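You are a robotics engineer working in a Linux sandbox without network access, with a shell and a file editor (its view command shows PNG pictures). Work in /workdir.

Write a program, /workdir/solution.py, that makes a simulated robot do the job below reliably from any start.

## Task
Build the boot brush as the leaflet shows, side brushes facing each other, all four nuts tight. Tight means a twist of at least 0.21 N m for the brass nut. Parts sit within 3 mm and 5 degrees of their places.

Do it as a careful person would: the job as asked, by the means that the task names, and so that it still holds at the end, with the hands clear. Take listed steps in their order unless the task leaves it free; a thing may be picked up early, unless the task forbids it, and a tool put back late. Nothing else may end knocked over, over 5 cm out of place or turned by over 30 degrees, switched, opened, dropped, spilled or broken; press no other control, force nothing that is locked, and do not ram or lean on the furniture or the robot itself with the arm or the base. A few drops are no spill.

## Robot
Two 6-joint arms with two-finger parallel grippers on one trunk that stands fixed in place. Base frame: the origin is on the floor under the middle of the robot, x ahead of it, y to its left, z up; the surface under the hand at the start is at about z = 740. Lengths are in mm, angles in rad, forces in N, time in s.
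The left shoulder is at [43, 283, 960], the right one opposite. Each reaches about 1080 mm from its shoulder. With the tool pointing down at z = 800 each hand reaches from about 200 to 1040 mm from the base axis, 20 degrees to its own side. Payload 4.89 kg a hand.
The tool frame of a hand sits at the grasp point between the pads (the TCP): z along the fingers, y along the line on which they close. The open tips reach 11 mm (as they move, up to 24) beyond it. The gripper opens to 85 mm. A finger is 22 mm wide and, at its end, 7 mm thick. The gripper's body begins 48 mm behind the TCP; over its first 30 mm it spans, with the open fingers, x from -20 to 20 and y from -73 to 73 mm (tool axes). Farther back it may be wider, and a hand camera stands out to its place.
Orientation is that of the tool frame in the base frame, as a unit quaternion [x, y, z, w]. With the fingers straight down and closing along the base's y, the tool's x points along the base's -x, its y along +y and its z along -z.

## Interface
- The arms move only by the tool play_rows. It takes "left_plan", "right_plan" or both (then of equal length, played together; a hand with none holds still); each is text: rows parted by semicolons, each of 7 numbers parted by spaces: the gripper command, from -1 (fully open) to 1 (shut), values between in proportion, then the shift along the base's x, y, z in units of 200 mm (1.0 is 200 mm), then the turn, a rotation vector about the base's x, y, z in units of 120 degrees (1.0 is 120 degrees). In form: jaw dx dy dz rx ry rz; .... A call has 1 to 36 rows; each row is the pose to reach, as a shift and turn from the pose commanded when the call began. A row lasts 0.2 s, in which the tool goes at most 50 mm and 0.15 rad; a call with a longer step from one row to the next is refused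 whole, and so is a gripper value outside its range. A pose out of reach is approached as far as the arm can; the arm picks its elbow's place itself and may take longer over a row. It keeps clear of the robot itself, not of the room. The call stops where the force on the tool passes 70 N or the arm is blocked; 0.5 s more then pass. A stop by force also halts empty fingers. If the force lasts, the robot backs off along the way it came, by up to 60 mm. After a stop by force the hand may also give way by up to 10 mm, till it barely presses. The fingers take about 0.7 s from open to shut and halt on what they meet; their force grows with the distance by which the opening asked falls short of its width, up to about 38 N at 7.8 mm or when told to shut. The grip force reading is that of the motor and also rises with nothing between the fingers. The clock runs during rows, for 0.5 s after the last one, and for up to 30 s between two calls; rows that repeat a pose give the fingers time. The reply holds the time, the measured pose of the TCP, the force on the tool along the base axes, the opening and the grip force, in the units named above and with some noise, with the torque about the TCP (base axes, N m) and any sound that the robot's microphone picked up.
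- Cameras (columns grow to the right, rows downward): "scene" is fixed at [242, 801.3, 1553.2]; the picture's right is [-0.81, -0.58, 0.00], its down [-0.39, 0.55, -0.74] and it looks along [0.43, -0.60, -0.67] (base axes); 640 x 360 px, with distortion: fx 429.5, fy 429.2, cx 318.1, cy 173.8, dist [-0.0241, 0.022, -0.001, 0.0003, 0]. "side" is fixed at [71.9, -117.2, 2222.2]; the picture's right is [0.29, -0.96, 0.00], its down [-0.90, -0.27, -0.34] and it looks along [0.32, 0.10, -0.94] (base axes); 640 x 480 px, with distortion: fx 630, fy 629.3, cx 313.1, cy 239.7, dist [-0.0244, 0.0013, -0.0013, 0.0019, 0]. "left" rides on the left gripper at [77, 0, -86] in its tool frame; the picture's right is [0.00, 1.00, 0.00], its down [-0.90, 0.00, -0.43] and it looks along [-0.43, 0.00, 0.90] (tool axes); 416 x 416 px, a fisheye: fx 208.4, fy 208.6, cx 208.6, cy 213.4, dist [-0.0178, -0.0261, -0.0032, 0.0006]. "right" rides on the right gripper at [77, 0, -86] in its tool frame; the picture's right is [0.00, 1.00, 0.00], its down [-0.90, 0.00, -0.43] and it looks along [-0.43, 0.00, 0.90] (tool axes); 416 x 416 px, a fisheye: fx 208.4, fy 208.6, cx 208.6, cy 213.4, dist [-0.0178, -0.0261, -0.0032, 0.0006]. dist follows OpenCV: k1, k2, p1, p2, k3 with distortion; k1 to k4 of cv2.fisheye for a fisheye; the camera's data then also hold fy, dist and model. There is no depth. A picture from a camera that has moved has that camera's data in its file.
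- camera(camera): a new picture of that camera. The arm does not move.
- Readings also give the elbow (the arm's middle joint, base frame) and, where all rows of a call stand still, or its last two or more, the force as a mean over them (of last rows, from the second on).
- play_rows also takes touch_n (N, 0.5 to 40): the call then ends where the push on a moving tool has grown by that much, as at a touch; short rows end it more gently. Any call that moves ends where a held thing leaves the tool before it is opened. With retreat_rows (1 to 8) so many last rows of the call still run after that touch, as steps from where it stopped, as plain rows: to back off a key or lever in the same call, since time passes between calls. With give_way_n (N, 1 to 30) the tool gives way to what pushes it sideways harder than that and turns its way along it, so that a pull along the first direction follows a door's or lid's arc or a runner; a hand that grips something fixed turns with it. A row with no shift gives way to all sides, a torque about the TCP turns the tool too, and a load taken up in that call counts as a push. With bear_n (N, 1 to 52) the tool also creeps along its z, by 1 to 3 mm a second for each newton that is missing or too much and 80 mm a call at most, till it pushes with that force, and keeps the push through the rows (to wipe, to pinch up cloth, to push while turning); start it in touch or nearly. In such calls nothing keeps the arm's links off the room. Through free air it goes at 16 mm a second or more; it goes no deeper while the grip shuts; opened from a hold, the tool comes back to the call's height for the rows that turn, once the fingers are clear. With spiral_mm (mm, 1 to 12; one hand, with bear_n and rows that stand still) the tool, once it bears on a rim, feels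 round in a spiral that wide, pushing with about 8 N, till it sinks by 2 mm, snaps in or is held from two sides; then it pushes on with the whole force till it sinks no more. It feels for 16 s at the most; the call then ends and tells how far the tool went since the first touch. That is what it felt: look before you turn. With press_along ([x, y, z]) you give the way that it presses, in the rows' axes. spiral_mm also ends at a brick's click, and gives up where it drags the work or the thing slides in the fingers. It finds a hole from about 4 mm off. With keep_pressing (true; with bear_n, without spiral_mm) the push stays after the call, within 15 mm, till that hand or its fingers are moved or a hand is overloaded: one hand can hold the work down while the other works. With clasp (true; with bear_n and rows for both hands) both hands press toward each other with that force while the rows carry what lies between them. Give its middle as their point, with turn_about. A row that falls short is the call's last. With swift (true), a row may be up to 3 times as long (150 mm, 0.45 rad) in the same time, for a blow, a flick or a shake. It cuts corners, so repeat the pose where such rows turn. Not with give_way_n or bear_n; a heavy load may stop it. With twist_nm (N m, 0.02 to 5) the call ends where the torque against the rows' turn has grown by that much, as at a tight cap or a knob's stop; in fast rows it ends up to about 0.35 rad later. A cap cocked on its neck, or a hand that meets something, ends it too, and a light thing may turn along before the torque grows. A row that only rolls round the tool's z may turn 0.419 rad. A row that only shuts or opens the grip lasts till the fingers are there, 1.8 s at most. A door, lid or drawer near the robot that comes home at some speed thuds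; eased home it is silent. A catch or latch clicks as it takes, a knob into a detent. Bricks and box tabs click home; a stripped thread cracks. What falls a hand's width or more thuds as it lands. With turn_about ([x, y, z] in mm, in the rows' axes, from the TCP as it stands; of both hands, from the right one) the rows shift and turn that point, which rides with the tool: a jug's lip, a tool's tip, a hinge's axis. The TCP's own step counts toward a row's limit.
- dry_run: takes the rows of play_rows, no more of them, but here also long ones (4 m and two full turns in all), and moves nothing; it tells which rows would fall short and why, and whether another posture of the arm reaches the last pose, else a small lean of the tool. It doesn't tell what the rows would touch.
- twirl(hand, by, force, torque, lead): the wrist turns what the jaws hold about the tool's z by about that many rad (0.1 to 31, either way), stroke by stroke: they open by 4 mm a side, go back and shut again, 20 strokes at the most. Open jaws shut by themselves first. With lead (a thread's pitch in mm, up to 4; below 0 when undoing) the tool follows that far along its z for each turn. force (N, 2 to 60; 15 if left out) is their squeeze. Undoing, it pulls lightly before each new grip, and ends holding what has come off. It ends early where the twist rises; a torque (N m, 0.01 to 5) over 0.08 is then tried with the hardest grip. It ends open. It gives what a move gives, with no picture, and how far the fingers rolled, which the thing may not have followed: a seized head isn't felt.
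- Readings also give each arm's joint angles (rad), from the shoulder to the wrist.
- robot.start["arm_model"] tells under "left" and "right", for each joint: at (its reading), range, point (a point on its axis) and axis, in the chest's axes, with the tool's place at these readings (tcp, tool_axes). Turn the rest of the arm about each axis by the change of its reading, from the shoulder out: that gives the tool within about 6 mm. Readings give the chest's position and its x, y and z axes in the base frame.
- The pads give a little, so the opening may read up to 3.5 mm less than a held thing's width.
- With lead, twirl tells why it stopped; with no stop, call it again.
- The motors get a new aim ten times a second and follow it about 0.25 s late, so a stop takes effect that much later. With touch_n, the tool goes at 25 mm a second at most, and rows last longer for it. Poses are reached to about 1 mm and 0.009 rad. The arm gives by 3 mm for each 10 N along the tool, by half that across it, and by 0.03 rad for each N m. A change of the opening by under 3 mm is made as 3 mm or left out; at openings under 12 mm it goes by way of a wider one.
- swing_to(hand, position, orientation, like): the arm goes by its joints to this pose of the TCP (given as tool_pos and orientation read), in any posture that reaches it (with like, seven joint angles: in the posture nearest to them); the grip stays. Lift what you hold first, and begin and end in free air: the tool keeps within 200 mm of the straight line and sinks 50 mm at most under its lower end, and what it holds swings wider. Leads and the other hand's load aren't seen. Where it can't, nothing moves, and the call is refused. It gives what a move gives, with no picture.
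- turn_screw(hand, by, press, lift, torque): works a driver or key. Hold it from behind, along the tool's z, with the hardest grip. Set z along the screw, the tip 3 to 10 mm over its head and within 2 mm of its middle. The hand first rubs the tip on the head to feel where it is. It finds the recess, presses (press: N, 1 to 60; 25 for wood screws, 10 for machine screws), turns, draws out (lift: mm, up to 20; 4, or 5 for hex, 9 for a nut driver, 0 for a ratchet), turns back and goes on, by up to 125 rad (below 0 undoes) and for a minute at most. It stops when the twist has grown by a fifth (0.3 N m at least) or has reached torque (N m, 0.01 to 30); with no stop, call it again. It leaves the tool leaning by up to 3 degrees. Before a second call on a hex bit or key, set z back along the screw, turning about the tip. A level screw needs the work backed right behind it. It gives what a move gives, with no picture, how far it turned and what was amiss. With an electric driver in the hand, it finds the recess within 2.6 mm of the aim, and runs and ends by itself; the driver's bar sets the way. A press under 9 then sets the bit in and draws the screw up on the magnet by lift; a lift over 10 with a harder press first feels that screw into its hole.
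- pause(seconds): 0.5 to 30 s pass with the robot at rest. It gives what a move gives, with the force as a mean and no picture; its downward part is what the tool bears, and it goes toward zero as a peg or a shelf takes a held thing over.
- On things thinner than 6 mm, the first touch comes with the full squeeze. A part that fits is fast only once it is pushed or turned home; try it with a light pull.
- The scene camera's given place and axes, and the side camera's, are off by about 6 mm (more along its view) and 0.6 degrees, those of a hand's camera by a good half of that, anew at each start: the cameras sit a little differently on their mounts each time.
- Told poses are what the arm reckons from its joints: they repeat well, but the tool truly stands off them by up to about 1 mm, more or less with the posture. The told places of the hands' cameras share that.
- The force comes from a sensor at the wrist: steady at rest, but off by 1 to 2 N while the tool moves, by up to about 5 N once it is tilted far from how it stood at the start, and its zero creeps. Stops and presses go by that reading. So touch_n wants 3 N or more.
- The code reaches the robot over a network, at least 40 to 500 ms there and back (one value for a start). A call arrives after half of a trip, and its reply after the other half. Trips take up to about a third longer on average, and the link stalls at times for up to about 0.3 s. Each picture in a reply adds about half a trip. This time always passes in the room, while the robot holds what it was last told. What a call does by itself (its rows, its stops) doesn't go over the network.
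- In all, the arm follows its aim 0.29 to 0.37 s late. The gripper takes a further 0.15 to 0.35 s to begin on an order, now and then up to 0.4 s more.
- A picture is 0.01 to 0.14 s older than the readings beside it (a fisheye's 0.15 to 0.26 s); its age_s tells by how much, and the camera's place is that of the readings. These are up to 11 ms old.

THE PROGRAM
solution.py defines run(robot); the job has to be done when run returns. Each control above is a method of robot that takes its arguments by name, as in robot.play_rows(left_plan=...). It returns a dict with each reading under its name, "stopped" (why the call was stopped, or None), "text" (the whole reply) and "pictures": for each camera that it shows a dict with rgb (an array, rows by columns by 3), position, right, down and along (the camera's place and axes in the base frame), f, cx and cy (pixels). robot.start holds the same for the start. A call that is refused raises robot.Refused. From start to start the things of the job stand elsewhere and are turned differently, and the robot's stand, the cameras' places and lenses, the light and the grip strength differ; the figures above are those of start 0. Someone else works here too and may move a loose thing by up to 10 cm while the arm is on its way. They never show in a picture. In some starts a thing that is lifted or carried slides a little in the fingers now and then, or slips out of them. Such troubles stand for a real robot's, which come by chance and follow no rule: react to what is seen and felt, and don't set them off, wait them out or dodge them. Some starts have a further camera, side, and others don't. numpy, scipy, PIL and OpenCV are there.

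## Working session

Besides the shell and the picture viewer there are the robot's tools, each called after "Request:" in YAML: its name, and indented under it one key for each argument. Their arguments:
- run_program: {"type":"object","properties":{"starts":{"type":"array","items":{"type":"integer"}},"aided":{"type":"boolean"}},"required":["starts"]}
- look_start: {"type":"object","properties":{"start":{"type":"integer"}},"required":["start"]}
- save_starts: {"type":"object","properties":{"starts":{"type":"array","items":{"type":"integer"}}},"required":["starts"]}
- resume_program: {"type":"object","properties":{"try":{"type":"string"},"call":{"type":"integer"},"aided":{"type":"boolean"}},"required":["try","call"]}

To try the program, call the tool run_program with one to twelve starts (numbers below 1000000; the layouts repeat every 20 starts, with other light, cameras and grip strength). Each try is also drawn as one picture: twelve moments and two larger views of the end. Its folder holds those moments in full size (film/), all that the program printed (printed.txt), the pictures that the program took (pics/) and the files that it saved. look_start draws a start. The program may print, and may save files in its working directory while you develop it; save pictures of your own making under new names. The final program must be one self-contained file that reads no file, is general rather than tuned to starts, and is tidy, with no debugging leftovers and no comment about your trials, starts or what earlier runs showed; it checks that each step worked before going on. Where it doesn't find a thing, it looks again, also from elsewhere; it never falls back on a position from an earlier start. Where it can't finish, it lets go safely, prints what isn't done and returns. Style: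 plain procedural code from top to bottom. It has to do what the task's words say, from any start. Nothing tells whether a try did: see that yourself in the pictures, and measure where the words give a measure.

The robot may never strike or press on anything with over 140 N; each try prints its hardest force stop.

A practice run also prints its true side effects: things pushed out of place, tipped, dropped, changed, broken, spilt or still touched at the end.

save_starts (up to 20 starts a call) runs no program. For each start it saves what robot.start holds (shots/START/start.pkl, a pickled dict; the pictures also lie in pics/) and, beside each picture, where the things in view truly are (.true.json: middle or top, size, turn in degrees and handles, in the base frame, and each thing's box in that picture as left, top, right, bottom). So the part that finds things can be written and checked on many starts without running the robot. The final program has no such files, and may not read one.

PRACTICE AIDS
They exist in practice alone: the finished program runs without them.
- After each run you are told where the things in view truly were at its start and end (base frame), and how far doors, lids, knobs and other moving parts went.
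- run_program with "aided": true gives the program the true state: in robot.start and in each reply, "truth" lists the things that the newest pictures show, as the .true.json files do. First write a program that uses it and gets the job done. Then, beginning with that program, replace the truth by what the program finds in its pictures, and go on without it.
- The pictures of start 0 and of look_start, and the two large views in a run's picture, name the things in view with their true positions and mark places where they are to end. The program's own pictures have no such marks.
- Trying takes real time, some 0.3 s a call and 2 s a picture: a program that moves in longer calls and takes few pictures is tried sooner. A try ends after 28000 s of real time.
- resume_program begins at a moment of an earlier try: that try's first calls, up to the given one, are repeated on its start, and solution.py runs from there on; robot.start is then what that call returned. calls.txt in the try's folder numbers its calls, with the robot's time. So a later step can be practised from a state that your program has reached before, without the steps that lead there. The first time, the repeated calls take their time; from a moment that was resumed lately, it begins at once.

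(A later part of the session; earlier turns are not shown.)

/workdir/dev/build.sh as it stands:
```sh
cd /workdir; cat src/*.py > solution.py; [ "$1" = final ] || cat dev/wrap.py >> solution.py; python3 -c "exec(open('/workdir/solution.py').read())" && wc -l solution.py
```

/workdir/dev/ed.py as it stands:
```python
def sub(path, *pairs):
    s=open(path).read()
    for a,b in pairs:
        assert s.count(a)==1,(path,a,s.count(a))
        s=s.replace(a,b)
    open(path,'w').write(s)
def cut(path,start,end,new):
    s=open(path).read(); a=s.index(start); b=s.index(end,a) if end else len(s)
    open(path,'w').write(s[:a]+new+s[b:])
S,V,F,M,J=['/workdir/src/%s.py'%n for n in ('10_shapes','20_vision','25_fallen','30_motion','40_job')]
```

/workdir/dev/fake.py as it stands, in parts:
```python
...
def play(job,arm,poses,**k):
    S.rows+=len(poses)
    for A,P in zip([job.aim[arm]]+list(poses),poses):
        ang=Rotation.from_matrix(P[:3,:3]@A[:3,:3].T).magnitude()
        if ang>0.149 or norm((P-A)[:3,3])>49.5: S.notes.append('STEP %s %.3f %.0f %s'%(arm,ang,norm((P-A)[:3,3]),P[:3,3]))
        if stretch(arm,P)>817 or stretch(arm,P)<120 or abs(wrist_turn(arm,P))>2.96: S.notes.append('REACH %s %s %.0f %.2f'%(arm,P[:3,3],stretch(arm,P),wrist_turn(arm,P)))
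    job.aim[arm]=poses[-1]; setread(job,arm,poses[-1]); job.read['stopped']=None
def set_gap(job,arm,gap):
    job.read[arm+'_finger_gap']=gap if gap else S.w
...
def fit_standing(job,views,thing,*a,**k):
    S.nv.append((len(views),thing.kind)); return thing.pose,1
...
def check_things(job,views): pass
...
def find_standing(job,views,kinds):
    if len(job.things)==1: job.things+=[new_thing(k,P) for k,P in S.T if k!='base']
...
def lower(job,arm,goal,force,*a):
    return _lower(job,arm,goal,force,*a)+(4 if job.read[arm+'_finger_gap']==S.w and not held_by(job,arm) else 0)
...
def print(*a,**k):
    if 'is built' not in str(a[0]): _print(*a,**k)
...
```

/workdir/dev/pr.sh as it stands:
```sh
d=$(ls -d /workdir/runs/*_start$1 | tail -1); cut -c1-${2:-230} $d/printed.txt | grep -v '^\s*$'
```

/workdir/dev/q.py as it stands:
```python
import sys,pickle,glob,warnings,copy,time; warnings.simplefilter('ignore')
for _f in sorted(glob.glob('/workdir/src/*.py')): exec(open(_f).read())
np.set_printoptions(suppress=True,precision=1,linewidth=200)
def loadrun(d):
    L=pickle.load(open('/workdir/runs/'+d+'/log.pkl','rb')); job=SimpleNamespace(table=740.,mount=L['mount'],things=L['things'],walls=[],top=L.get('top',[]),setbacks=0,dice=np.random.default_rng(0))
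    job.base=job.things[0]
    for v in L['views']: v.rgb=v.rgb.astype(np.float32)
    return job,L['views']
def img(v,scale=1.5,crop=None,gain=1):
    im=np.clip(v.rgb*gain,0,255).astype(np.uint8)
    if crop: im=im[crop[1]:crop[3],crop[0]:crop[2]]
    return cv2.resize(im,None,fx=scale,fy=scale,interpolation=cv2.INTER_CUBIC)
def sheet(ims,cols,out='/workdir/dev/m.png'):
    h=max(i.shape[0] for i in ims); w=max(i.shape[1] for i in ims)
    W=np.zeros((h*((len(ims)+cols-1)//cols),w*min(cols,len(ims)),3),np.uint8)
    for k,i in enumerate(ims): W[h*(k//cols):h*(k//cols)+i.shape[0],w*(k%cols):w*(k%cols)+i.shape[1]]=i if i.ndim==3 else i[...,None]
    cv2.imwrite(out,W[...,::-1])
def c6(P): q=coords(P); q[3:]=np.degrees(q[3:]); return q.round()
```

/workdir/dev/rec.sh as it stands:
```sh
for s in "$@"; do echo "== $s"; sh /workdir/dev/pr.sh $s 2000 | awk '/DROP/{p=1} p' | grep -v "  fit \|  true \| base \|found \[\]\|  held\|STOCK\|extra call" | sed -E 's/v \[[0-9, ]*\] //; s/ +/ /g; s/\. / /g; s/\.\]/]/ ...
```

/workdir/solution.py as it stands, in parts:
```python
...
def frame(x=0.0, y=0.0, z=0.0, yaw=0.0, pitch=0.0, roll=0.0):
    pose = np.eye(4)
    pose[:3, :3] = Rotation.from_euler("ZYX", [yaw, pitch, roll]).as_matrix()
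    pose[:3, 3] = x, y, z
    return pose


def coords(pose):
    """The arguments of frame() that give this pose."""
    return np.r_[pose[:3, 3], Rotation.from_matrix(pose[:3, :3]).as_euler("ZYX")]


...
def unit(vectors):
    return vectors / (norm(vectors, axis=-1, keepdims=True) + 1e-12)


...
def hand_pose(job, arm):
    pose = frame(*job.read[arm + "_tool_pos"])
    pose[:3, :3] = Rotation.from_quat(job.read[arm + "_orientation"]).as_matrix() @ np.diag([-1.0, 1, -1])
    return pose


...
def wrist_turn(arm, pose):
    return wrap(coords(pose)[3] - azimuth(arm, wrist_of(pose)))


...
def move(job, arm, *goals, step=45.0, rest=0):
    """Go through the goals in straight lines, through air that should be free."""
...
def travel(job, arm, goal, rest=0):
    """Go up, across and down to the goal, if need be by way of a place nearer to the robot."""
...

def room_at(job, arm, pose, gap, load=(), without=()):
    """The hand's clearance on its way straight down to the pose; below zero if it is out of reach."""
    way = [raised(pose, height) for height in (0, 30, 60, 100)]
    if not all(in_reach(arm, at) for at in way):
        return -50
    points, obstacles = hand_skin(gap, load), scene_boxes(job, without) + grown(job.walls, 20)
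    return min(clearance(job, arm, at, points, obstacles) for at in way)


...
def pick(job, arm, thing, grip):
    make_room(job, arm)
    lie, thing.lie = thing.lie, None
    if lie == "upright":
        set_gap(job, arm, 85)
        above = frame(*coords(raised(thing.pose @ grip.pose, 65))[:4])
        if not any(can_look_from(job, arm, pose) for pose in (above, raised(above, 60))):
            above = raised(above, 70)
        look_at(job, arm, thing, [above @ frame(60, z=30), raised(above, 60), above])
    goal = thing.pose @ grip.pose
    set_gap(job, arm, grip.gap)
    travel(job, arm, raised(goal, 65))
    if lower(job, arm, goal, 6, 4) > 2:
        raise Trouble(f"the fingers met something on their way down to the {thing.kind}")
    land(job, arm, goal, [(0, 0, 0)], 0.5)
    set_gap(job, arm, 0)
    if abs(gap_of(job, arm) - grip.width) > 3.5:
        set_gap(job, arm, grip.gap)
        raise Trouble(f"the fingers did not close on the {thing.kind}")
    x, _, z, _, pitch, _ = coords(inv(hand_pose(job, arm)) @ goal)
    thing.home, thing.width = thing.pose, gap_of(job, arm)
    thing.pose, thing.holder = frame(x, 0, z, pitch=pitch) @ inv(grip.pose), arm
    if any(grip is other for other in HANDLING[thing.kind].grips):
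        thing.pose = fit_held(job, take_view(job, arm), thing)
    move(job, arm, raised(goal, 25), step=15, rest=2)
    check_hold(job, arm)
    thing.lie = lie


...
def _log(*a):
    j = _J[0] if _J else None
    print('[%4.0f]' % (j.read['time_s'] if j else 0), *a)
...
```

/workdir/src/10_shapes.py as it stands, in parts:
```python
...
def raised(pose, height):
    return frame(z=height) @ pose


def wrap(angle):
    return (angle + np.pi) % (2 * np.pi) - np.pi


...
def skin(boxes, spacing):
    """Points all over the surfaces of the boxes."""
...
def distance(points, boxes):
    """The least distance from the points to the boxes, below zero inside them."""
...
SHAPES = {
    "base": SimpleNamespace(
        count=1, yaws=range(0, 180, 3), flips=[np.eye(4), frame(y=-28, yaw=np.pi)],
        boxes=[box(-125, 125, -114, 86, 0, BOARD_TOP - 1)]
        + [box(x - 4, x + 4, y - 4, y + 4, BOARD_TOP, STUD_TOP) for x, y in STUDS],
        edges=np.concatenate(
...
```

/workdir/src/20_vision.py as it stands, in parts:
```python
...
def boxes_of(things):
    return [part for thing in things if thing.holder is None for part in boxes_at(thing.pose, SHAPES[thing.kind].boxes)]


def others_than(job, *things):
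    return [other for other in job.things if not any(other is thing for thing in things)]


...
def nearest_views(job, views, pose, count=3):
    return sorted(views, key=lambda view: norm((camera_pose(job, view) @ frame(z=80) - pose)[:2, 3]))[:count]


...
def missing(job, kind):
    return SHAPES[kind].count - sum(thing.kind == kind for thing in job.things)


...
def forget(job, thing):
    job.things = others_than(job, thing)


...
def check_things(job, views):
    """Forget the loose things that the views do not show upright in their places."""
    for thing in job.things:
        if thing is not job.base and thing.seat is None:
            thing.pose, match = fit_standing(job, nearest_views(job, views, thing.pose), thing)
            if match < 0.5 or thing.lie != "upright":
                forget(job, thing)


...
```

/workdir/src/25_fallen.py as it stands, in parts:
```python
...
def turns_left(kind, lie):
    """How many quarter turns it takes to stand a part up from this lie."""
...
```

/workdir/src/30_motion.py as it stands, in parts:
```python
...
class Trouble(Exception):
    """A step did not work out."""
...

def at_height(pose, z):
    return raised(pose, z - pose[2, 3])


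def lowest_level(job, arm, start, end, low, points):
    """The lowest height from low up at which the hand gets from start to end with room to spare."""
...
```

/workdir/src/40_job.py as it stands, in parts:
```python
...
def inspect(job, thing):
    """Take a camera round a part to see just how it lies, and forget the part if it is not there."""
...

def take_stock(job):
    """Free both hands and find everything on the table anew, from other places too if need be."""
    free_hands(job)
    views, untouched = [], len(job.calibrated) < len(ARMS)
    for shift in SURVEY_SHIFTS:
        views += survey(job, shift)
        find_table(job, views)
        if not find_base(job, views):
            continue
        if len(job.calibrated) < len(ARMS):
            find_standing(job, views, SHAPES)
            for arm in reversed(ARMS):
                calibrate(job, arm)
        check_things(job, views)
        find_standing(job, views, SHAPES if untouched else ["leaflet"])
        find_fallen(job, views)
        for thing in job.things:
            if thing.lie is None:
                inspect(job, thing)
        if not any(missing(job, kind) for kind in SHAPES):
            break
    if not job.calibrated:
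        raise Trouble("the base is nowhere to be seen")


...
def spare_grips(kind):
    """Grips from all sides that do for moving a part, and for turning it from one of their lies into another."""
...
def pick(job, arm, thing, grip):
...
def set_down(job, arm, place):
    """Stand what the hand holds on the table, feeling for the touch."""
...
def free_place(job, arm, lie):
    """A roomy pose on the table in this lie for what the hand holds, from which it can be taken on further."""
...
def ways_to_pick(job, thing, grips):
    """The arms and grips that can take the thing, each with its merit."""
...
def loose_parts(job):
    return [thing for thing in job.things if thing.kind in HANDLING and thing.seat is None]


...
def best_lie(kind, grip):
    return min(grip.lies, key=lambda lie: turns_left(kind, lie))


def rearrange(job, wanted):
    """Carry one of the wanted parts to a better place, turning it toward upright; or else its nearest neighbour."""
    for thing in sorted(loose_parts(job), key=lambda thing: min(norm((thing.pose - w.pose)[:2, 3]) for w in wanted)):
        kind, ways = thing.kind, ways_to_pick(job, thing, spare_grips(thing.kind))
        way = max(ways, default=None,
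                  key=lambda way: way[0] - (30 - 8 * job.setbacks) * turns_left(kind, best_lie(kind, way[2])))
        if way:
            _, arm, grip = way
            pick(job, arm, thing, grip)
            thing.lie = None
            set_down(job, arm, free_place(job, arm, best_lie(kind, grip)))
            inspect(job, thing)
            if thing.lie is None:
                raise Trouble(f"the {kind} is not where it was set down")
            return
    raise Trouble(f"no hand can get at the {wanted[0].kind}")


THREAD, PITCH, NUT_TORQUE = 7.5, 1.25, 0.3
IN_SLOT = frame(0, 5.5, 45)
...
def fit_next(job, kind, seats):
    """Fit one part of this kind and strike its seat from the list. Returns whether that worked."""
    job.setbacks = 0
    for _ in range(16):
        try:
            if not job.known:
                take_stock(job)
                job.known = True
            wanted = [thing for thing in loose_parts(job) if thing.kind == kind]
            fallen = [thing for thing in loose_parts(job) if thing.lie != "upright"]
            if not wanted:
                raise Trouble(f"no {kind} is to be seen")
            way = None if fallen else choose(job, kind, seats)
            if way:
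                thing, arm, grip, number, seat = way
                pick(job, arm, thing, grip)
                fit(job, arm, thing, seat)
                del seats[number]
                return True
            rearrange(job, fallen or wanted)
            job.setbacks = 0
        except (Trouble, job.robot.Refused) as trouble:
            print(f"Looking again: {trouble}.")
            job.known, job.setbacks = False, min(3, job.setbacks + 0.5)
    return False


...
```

```bash
cd /workdir && export OMP_NUM_THREADS=1 && python3 - <<'E'
exec(open('dev/q.py').read())
job,V=loadrun('020_start28')
last=None
for v in V:
    L=[u for u in v.truth if 'leaflet' in u['name']]
    if L:
        c=(tuple(L[0]['centre']),L[0]['yaw'],L[0]['tilt'])
        if c!=last: print(v.id,v.time,c); last=c
print(job.top)
E
sed -n '/DROP cheek/,$p' runs/020_start28/printed.txt | grep -v "fallen\|  true" | cut -c1-200 | head -40; sed -n '225,236p' runs/020_start26/calls.txt | cut -c1-250
```

```text
2 17.9 ((952.0, 48.0, 873.0), -96.0, 0)
150 1173.8 ((994.0, 48.0, 873.0), -86.0, 0)
199 1483.6 ((1014.0, 54.0, 873.0), -90.0, 0)
[(array([[  1. ,   0. ,   0. , 740. ],
       [  0. ,   1. ,   0. ,  81.2],
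       [  0. ,   0. ,   1. , 730. ],
       [  0. ,   0. ,   0. ,   1. ]]), array([342.5, 693.8,  10. ]))]
[1154] DROP cheek
[1154] STOCK
[1205] base True [668.05 105.69 740.04  90.73]
[1205] lost leaflet upright [862.65  63.1 ]
[1205] found [] missing ['cheek', 'leaflet']
[1242] LIE cheek face up
[1287] base True [668.36 105.6  740.02  90.78]
[1287] lost cheek face up [ 788.79 -101.71]
[1287] found [] missing ['cheek', 'leaflet']
[1323] LIE cheek face up
[1372] base True [668.1  105.54 740.03  90.79]
[1372] lost cheek face up [ 788.79 -101.71]
[1372] found [] missing ['cheek', 'leaflet']
[1409] LIE cheek face up
[1409] PICK right cheek face up [ 789. -104.] grip [-50.  26.  57.] w 40.0 tilt 22 merit -1.7
[1449] Looking again: the right hand did not get through: out of reach
[1449] STOCK
[1452] Looking again: the right hand did not get through: out of reach
[1452] STOCK
[1461]   lower set_down left 14.0 calls 2
[1465] SET DOWN cheek face up [ 789. -104.]
[1514] base True [668.12 105.62 740.03  90.74]
[1514] lost cheek None [ 785.59 -103.03]
[1514] found [] missing ['cheek', 'leaflet']
[1548] LIE cheek face up
[1592] base True [668.42 105.59 740.02  90.75]
[1592] lost cheek face up [ 785.22 -101.47]
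[1592] found [] missing ['cheek', 'leaflet']
[1627] LIE cheek face up
[1676] base True [668.2  105.59 740.03  90.77]
[1676] lost cheek face up [ 785.22 -101.34]
[1676] found [] missing ['cheek', 'leaflet']
[1712] LIE cheek face up
[1712] PICK right cheek face up [ 785. -104.] grip [-50.  24.  61.] w 40.0 tilt 0 merit 0.7
[1737] Looking again: the right hand did not get through: out of reach
[1737] STOCK
[1740] Looking again: the right hand did not get through: out of reach
[1740] STOCK
[1749]   lower set_down left 13.8 calls 2
[1753] SET DOWN cheek face up [ 785. -104.]
225 458.8 s play_rows
226 459.0 s camera
227 462.0 s play_rows
228 464.0 s play_rows
229 468.1 s play_rows
230 469.3 s play_rows
231 470.9 s play_rows
232 472.5 s play_rows
233 476.7 s play_rows
234 477.6 s play_rows
235 480.1 s play_rows
236 482.1 s play_rows
```

View /workdir/runs/020_start28/film.png

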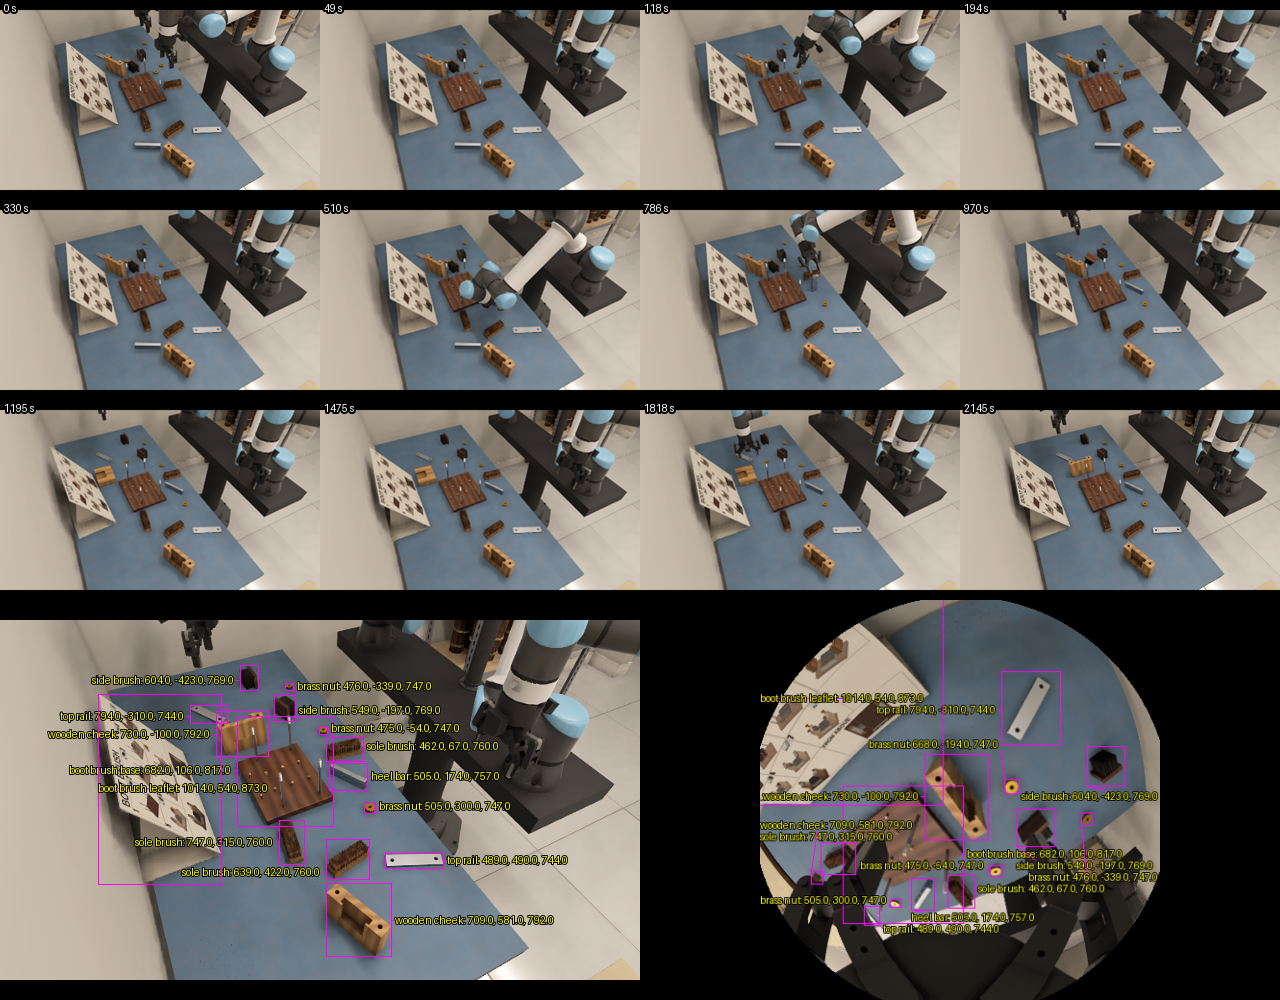

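```bash
cd /workdir && export OMP_NUM_THREADS=1 && python3 - <<'E'
exec(open('dev/ed.py').read())
sub(V,('''            thing.pose, match = fit_standing(job, nearest_views(job, views, thing.pose), thing)
            if match < 0.5 or thing.lie != "upright":
                forget(job, thing)
''','''            thing.pose = at_height(thing.pose, job.table)
            pose, match = fit_standing(job, nearest_views(job, views, thing.pose), thing)
            if match > 0.5 and thing.lie == "upright":
                thing.pose = pose
            else:
                forget(job, thing)
'''))
sub(M,('''def at_height(pose, z):
    return raised(pose, z - pose[2, 3])


''',''))
sub(S,('''def wrap(angle):''','''def at_height(pose, z):
    return raised(pose, z - pose[2, 3])


def wrap(angle):'''))
sub(J,('''        check_things(job, views)
        find_standing(job, views, SHAPES if untouched else ["leaflet"])
''','''        leaflets = [thing for thing in job.things if thing.kind == "leaflet"]
        check_things(job, views)
        find_standing(job, views, SHAPES if untouched else ["leaflet"])
        job.things += leaflets[:missing(job, "leaflet")]
'''))
cut(J,'def rearrange(','THREAD, PITCH','''def apart(thing, others):
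    return distance(skin(boxes_of([thing]), 10), boxes_of(others))


def rearrange(job, wanted):
    """Carry one of the wanted parts to a better place, turning it toward upright; or else a near neighbour."""
    for thing in wanted + sorted((thing for thing in others_than(job, *wanted) if thing in loose_parts(job)
                                  and apart(thing, wanted) < 90), key=lambda thing: apart(thing, wanted)):
        kind, ways = thing.kind, ways_to_pick(job, thing, spare_grips(thing.kind))
        way = max(ways, default=None,
                  key=lambda way: way[0] - (30 - 8 * job.setbacks) * turns_left(kind, best_lie(kind, way[2])))
        if way:
            _, arm, grip = way
            pick(job, arm, thing, grip)
            thing.lie = None
            set_down(job, arm, free_place(job, arm, best_lie(kind, grip)))
            inspect_doubtful(job)
            if thing.lie is None:
                raise Trouble(f"the {kind} is not where it was set down")
            return
    raise Trouble(f"no hand can get at the {wanted[0].kind}")


''')
sub(J,('''        for thing in job.things:
            if thing.lie is None:
                inspect(job, thing)
''','''        inspect_doubtful(job)
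'''),('''def take_stock(job):''','''def inspect_doubtful(job):
    for thing in job.things:
        if thing.lie in (None, "propped"):
            inspect(job, thing)


def take_stock(job):'''),
('''            if not wanted:
                raise Trouble''','''            if not wanted and not fallen:
                if job.setbacks > 1:
                    break
                raise Trouble'''),
('''    for thing in wanted + sorted((thing for thing in others_than(job, *wanted) if thing in loose_parts(job)
                                  and apart(thing, wanted) < 90), key=lambda thing: apart(thing, wanted)):
''','''    near = [thing for thing in loose_parts(job) if apart(thing, wanted) < 90]
    for thing in sorted(near, key=lambda thing: (all(thing is not w for w in wanted), apart(thing, wanted))):
'''),
('''def apart(thing, others):''','''def gap_between(thing, others):'''))
s=open(J).read().replace('apart(thing, wanted)','gap_between(thing, wanted)'); open(J,'w').write(s)
E
sed -n '/def gap_between/,/^THREAD/p' src/40_job.py; W=200 sh dev/rec.sh 31 | sed -n '/DROP side/,/RESULT side/p' | grep -v "m 0\.[0-3]" | head -24
```

```text
def gap_between(thing, others):
    return distance(skin(boxes_of([thing]), 10), boxes_of(others))


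def rearrange(job, wanted):
    """Carry one of the wanted parts to a better place, turning it toward upright; or else a near neighbour."""
    near = [thing for thing in loose_parts(job) if gap_between(thing, wanted) < 90]
    for thing in sorted(near, key=lambda thing: (all(thing is not w for w in wanted), gap_between(thing, wanted))):
        kind, ways = thing.kind, ways_to_pick(job, thing, spare_grips(thing.kind))
        way = max(ways, default=None,
                  key=lambda way: way[0] - (30 - 8 * job.setbacks) * turns_left(kind, best_lie(kind, way[2])))
        if way:
            _, arm, grip = way
            pick(job, arm, thing, grip)
            thing.lie = None
            set_down(job, arm, free_place(job, arm, best_lie(kind, grip)))
            inspect_doubtful(job)
            if thing.lie is None:
                raise Trouble(f"the {kind} is not where it was set down")
            return
    raise Trouble(f"no hand can get at the {wanted[0].kind}")


THREAD, PITCH, NUT_TORQUE = 7.5, 1.25, 0.3
[ 534] DROP side
[ 578] fallen side m 0.88 [ 492 -289 773] end lean 16 z 0 true [ 1 -1 -1] tilt 90
[ 578] fallen side m 0.89 [ 491 -288 772] end lean 16 z 0 true [ 2 -2 -0] tilt 90
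[ 578] fallen side m 0.90 [ 492 -289 773] end lean 16 z 0 true [ 1 -1 -1] tilt 90
[ 605] fallen side m 0.96 [ 492 -289 773] end lean 14 z 0 true [ 1 -1 -1] tilt 90
[ 605] LIE side propped
[ 605] PICK right side propped [ 505 -258] grip [-15 16 45] w 44.0 tilt 47 merit 0.7
[ 624] lower pick left 32.2 calls 2
[ 624] Looking again: the fingers met something on their way down to the side
[ 665] lost side None [ 506 -258.55]
[ 665] fallen side m 0.87 [ 491 -288 773] end lean 16 z 0 true [ 1 -1 -1] tilt 90
[ 665] fallen side m 0.88 [ 491 -288 773] end lean 16 z 0 true [ 1 -1 -1] tilt 90
[ 665] fallen side m 0.88 [ 491 -289 773] end lean 16 z 0 true [ 1 -0 -1] tilt 90
[ 693] fallen side m 0.97 [ 491 -289 773] end lean 14 z 0 true [ 1 -0 -1] tilt 90
[ 693] LIE side propped
[ 693] PICK right side propped [ 504 -258] grip [-17 16 42] w 44.0 tilt 47 merit 0.6
[ 709] lower pick left 29.7 calls 2
[ 709] Looking again: the fingers met something on their way down to the side
[ 751] lost side None [ 505.51 -258.22]
[ 751] fallen side m 0.87 [ 491 -288 773] end lean 16 z 0 true [ 1 -1 -1] tilt 90
[ 751] fallen side m 0.88 [ 492 -288 773] end lean 15 z 0 true [ 0 -1 -1] tilt 90
[ 751] fallen side m 0.89 [ 492 -289 773] end lean 15 z 0 true [ 0 -0 -1] tilt 90
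[ 778] fallen side m 0.95 [ 491 -289 773] end lean 14 z 0 true [ 1 -0 -1] tilt 90
[ 778] LIE side propped
```

```bash
cd /workdir && export OMP_NUM_THREADS=1 && python3 - <<'E'
exec(open('dev/ed.py').read())
sub(J,('''def room_at(job, arm, pose, gap, load=(), without=()):
    """The hand's clearance on its way straight down to the pose; below zero if it is out of reach."""
    way = [raised(pose, height) for height in (0, 30, 60, 100)]
''','''def drawn_up(pose, by):
    """The hand's pose when it is drawn upward by so much, the fingers keeping to their planes."""
    return frame(*by * unit((0, 0, 1) - pose[2, 1] * pose[:3, 1])) @ pose


def room_at(job, arm, pose, gap, load=(), without=()):
    """The hand's clearance on its way down to the pose; below zero if it is out of reach."""
    way = [drawn_up(pose, by) for by in (0, 30, 60, 100)]
'''),('''    travel(job, arm, raised(goal, 65))
    if lower(job, arm, goal, 6, 4)''','''    travel(job, arm, drawn_up(goal, 65))
    if lower(job, arm, goal, 6, 4)'''))
E
cat > dev/h_torque.py <<'E'

_sdn = screw_down; _DONE = []
def screw_down(job, arm, thing, goal):
    grip = goal @ inv(thing.pose)
    _sdn(job, arm, thing, goal)
    if len(_DONE) > 0: return
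    _DONE.append(1)
    H = frame(*grip[:3, 3], coords(job.aim[arm])[3] + (0.6 if wrist_turn(arm, job.aim[arm]) < 0 else 0))
    move(job, arm, raised(H, 40), H, step=10, rest=2); set_gap(job, arm, 0); play(job, arm, [H] * 3)
    t0 = job.read[arm + '_torque'][2]; out = []
    for k in range(1, 16):
        play(job, arm, [H @ frame(yaw=-0.012 * k)] * 3)
        t = job.read[arm + '_torque'][2] - t0
        out.append('%.3f:%.2f' % (wrap(coords(H)[3] - coords(hand_pose(job, arm))[3]), t))
        if abs(t) > 0.4: break
    _log('TORQUE', *out)
    set_gap(job, arm, 44); move(job, arm, raised(job.aim[arm], 40), step=15)
E
python3 dev/fake.py - 0 5 13 && sh dev/build.sh && cat dev/h_torque.py >> solution.py
```

```text
0 None lllllrlrrllrlr rows 2572 8s [] []
5 None lllllrrllllrrr rows 2485 8s [] []
13 None rlllrlrrrlrrrr rows 2540 7s ['side brush room 6', 'nut room 5'] []
1736 solution.py
```

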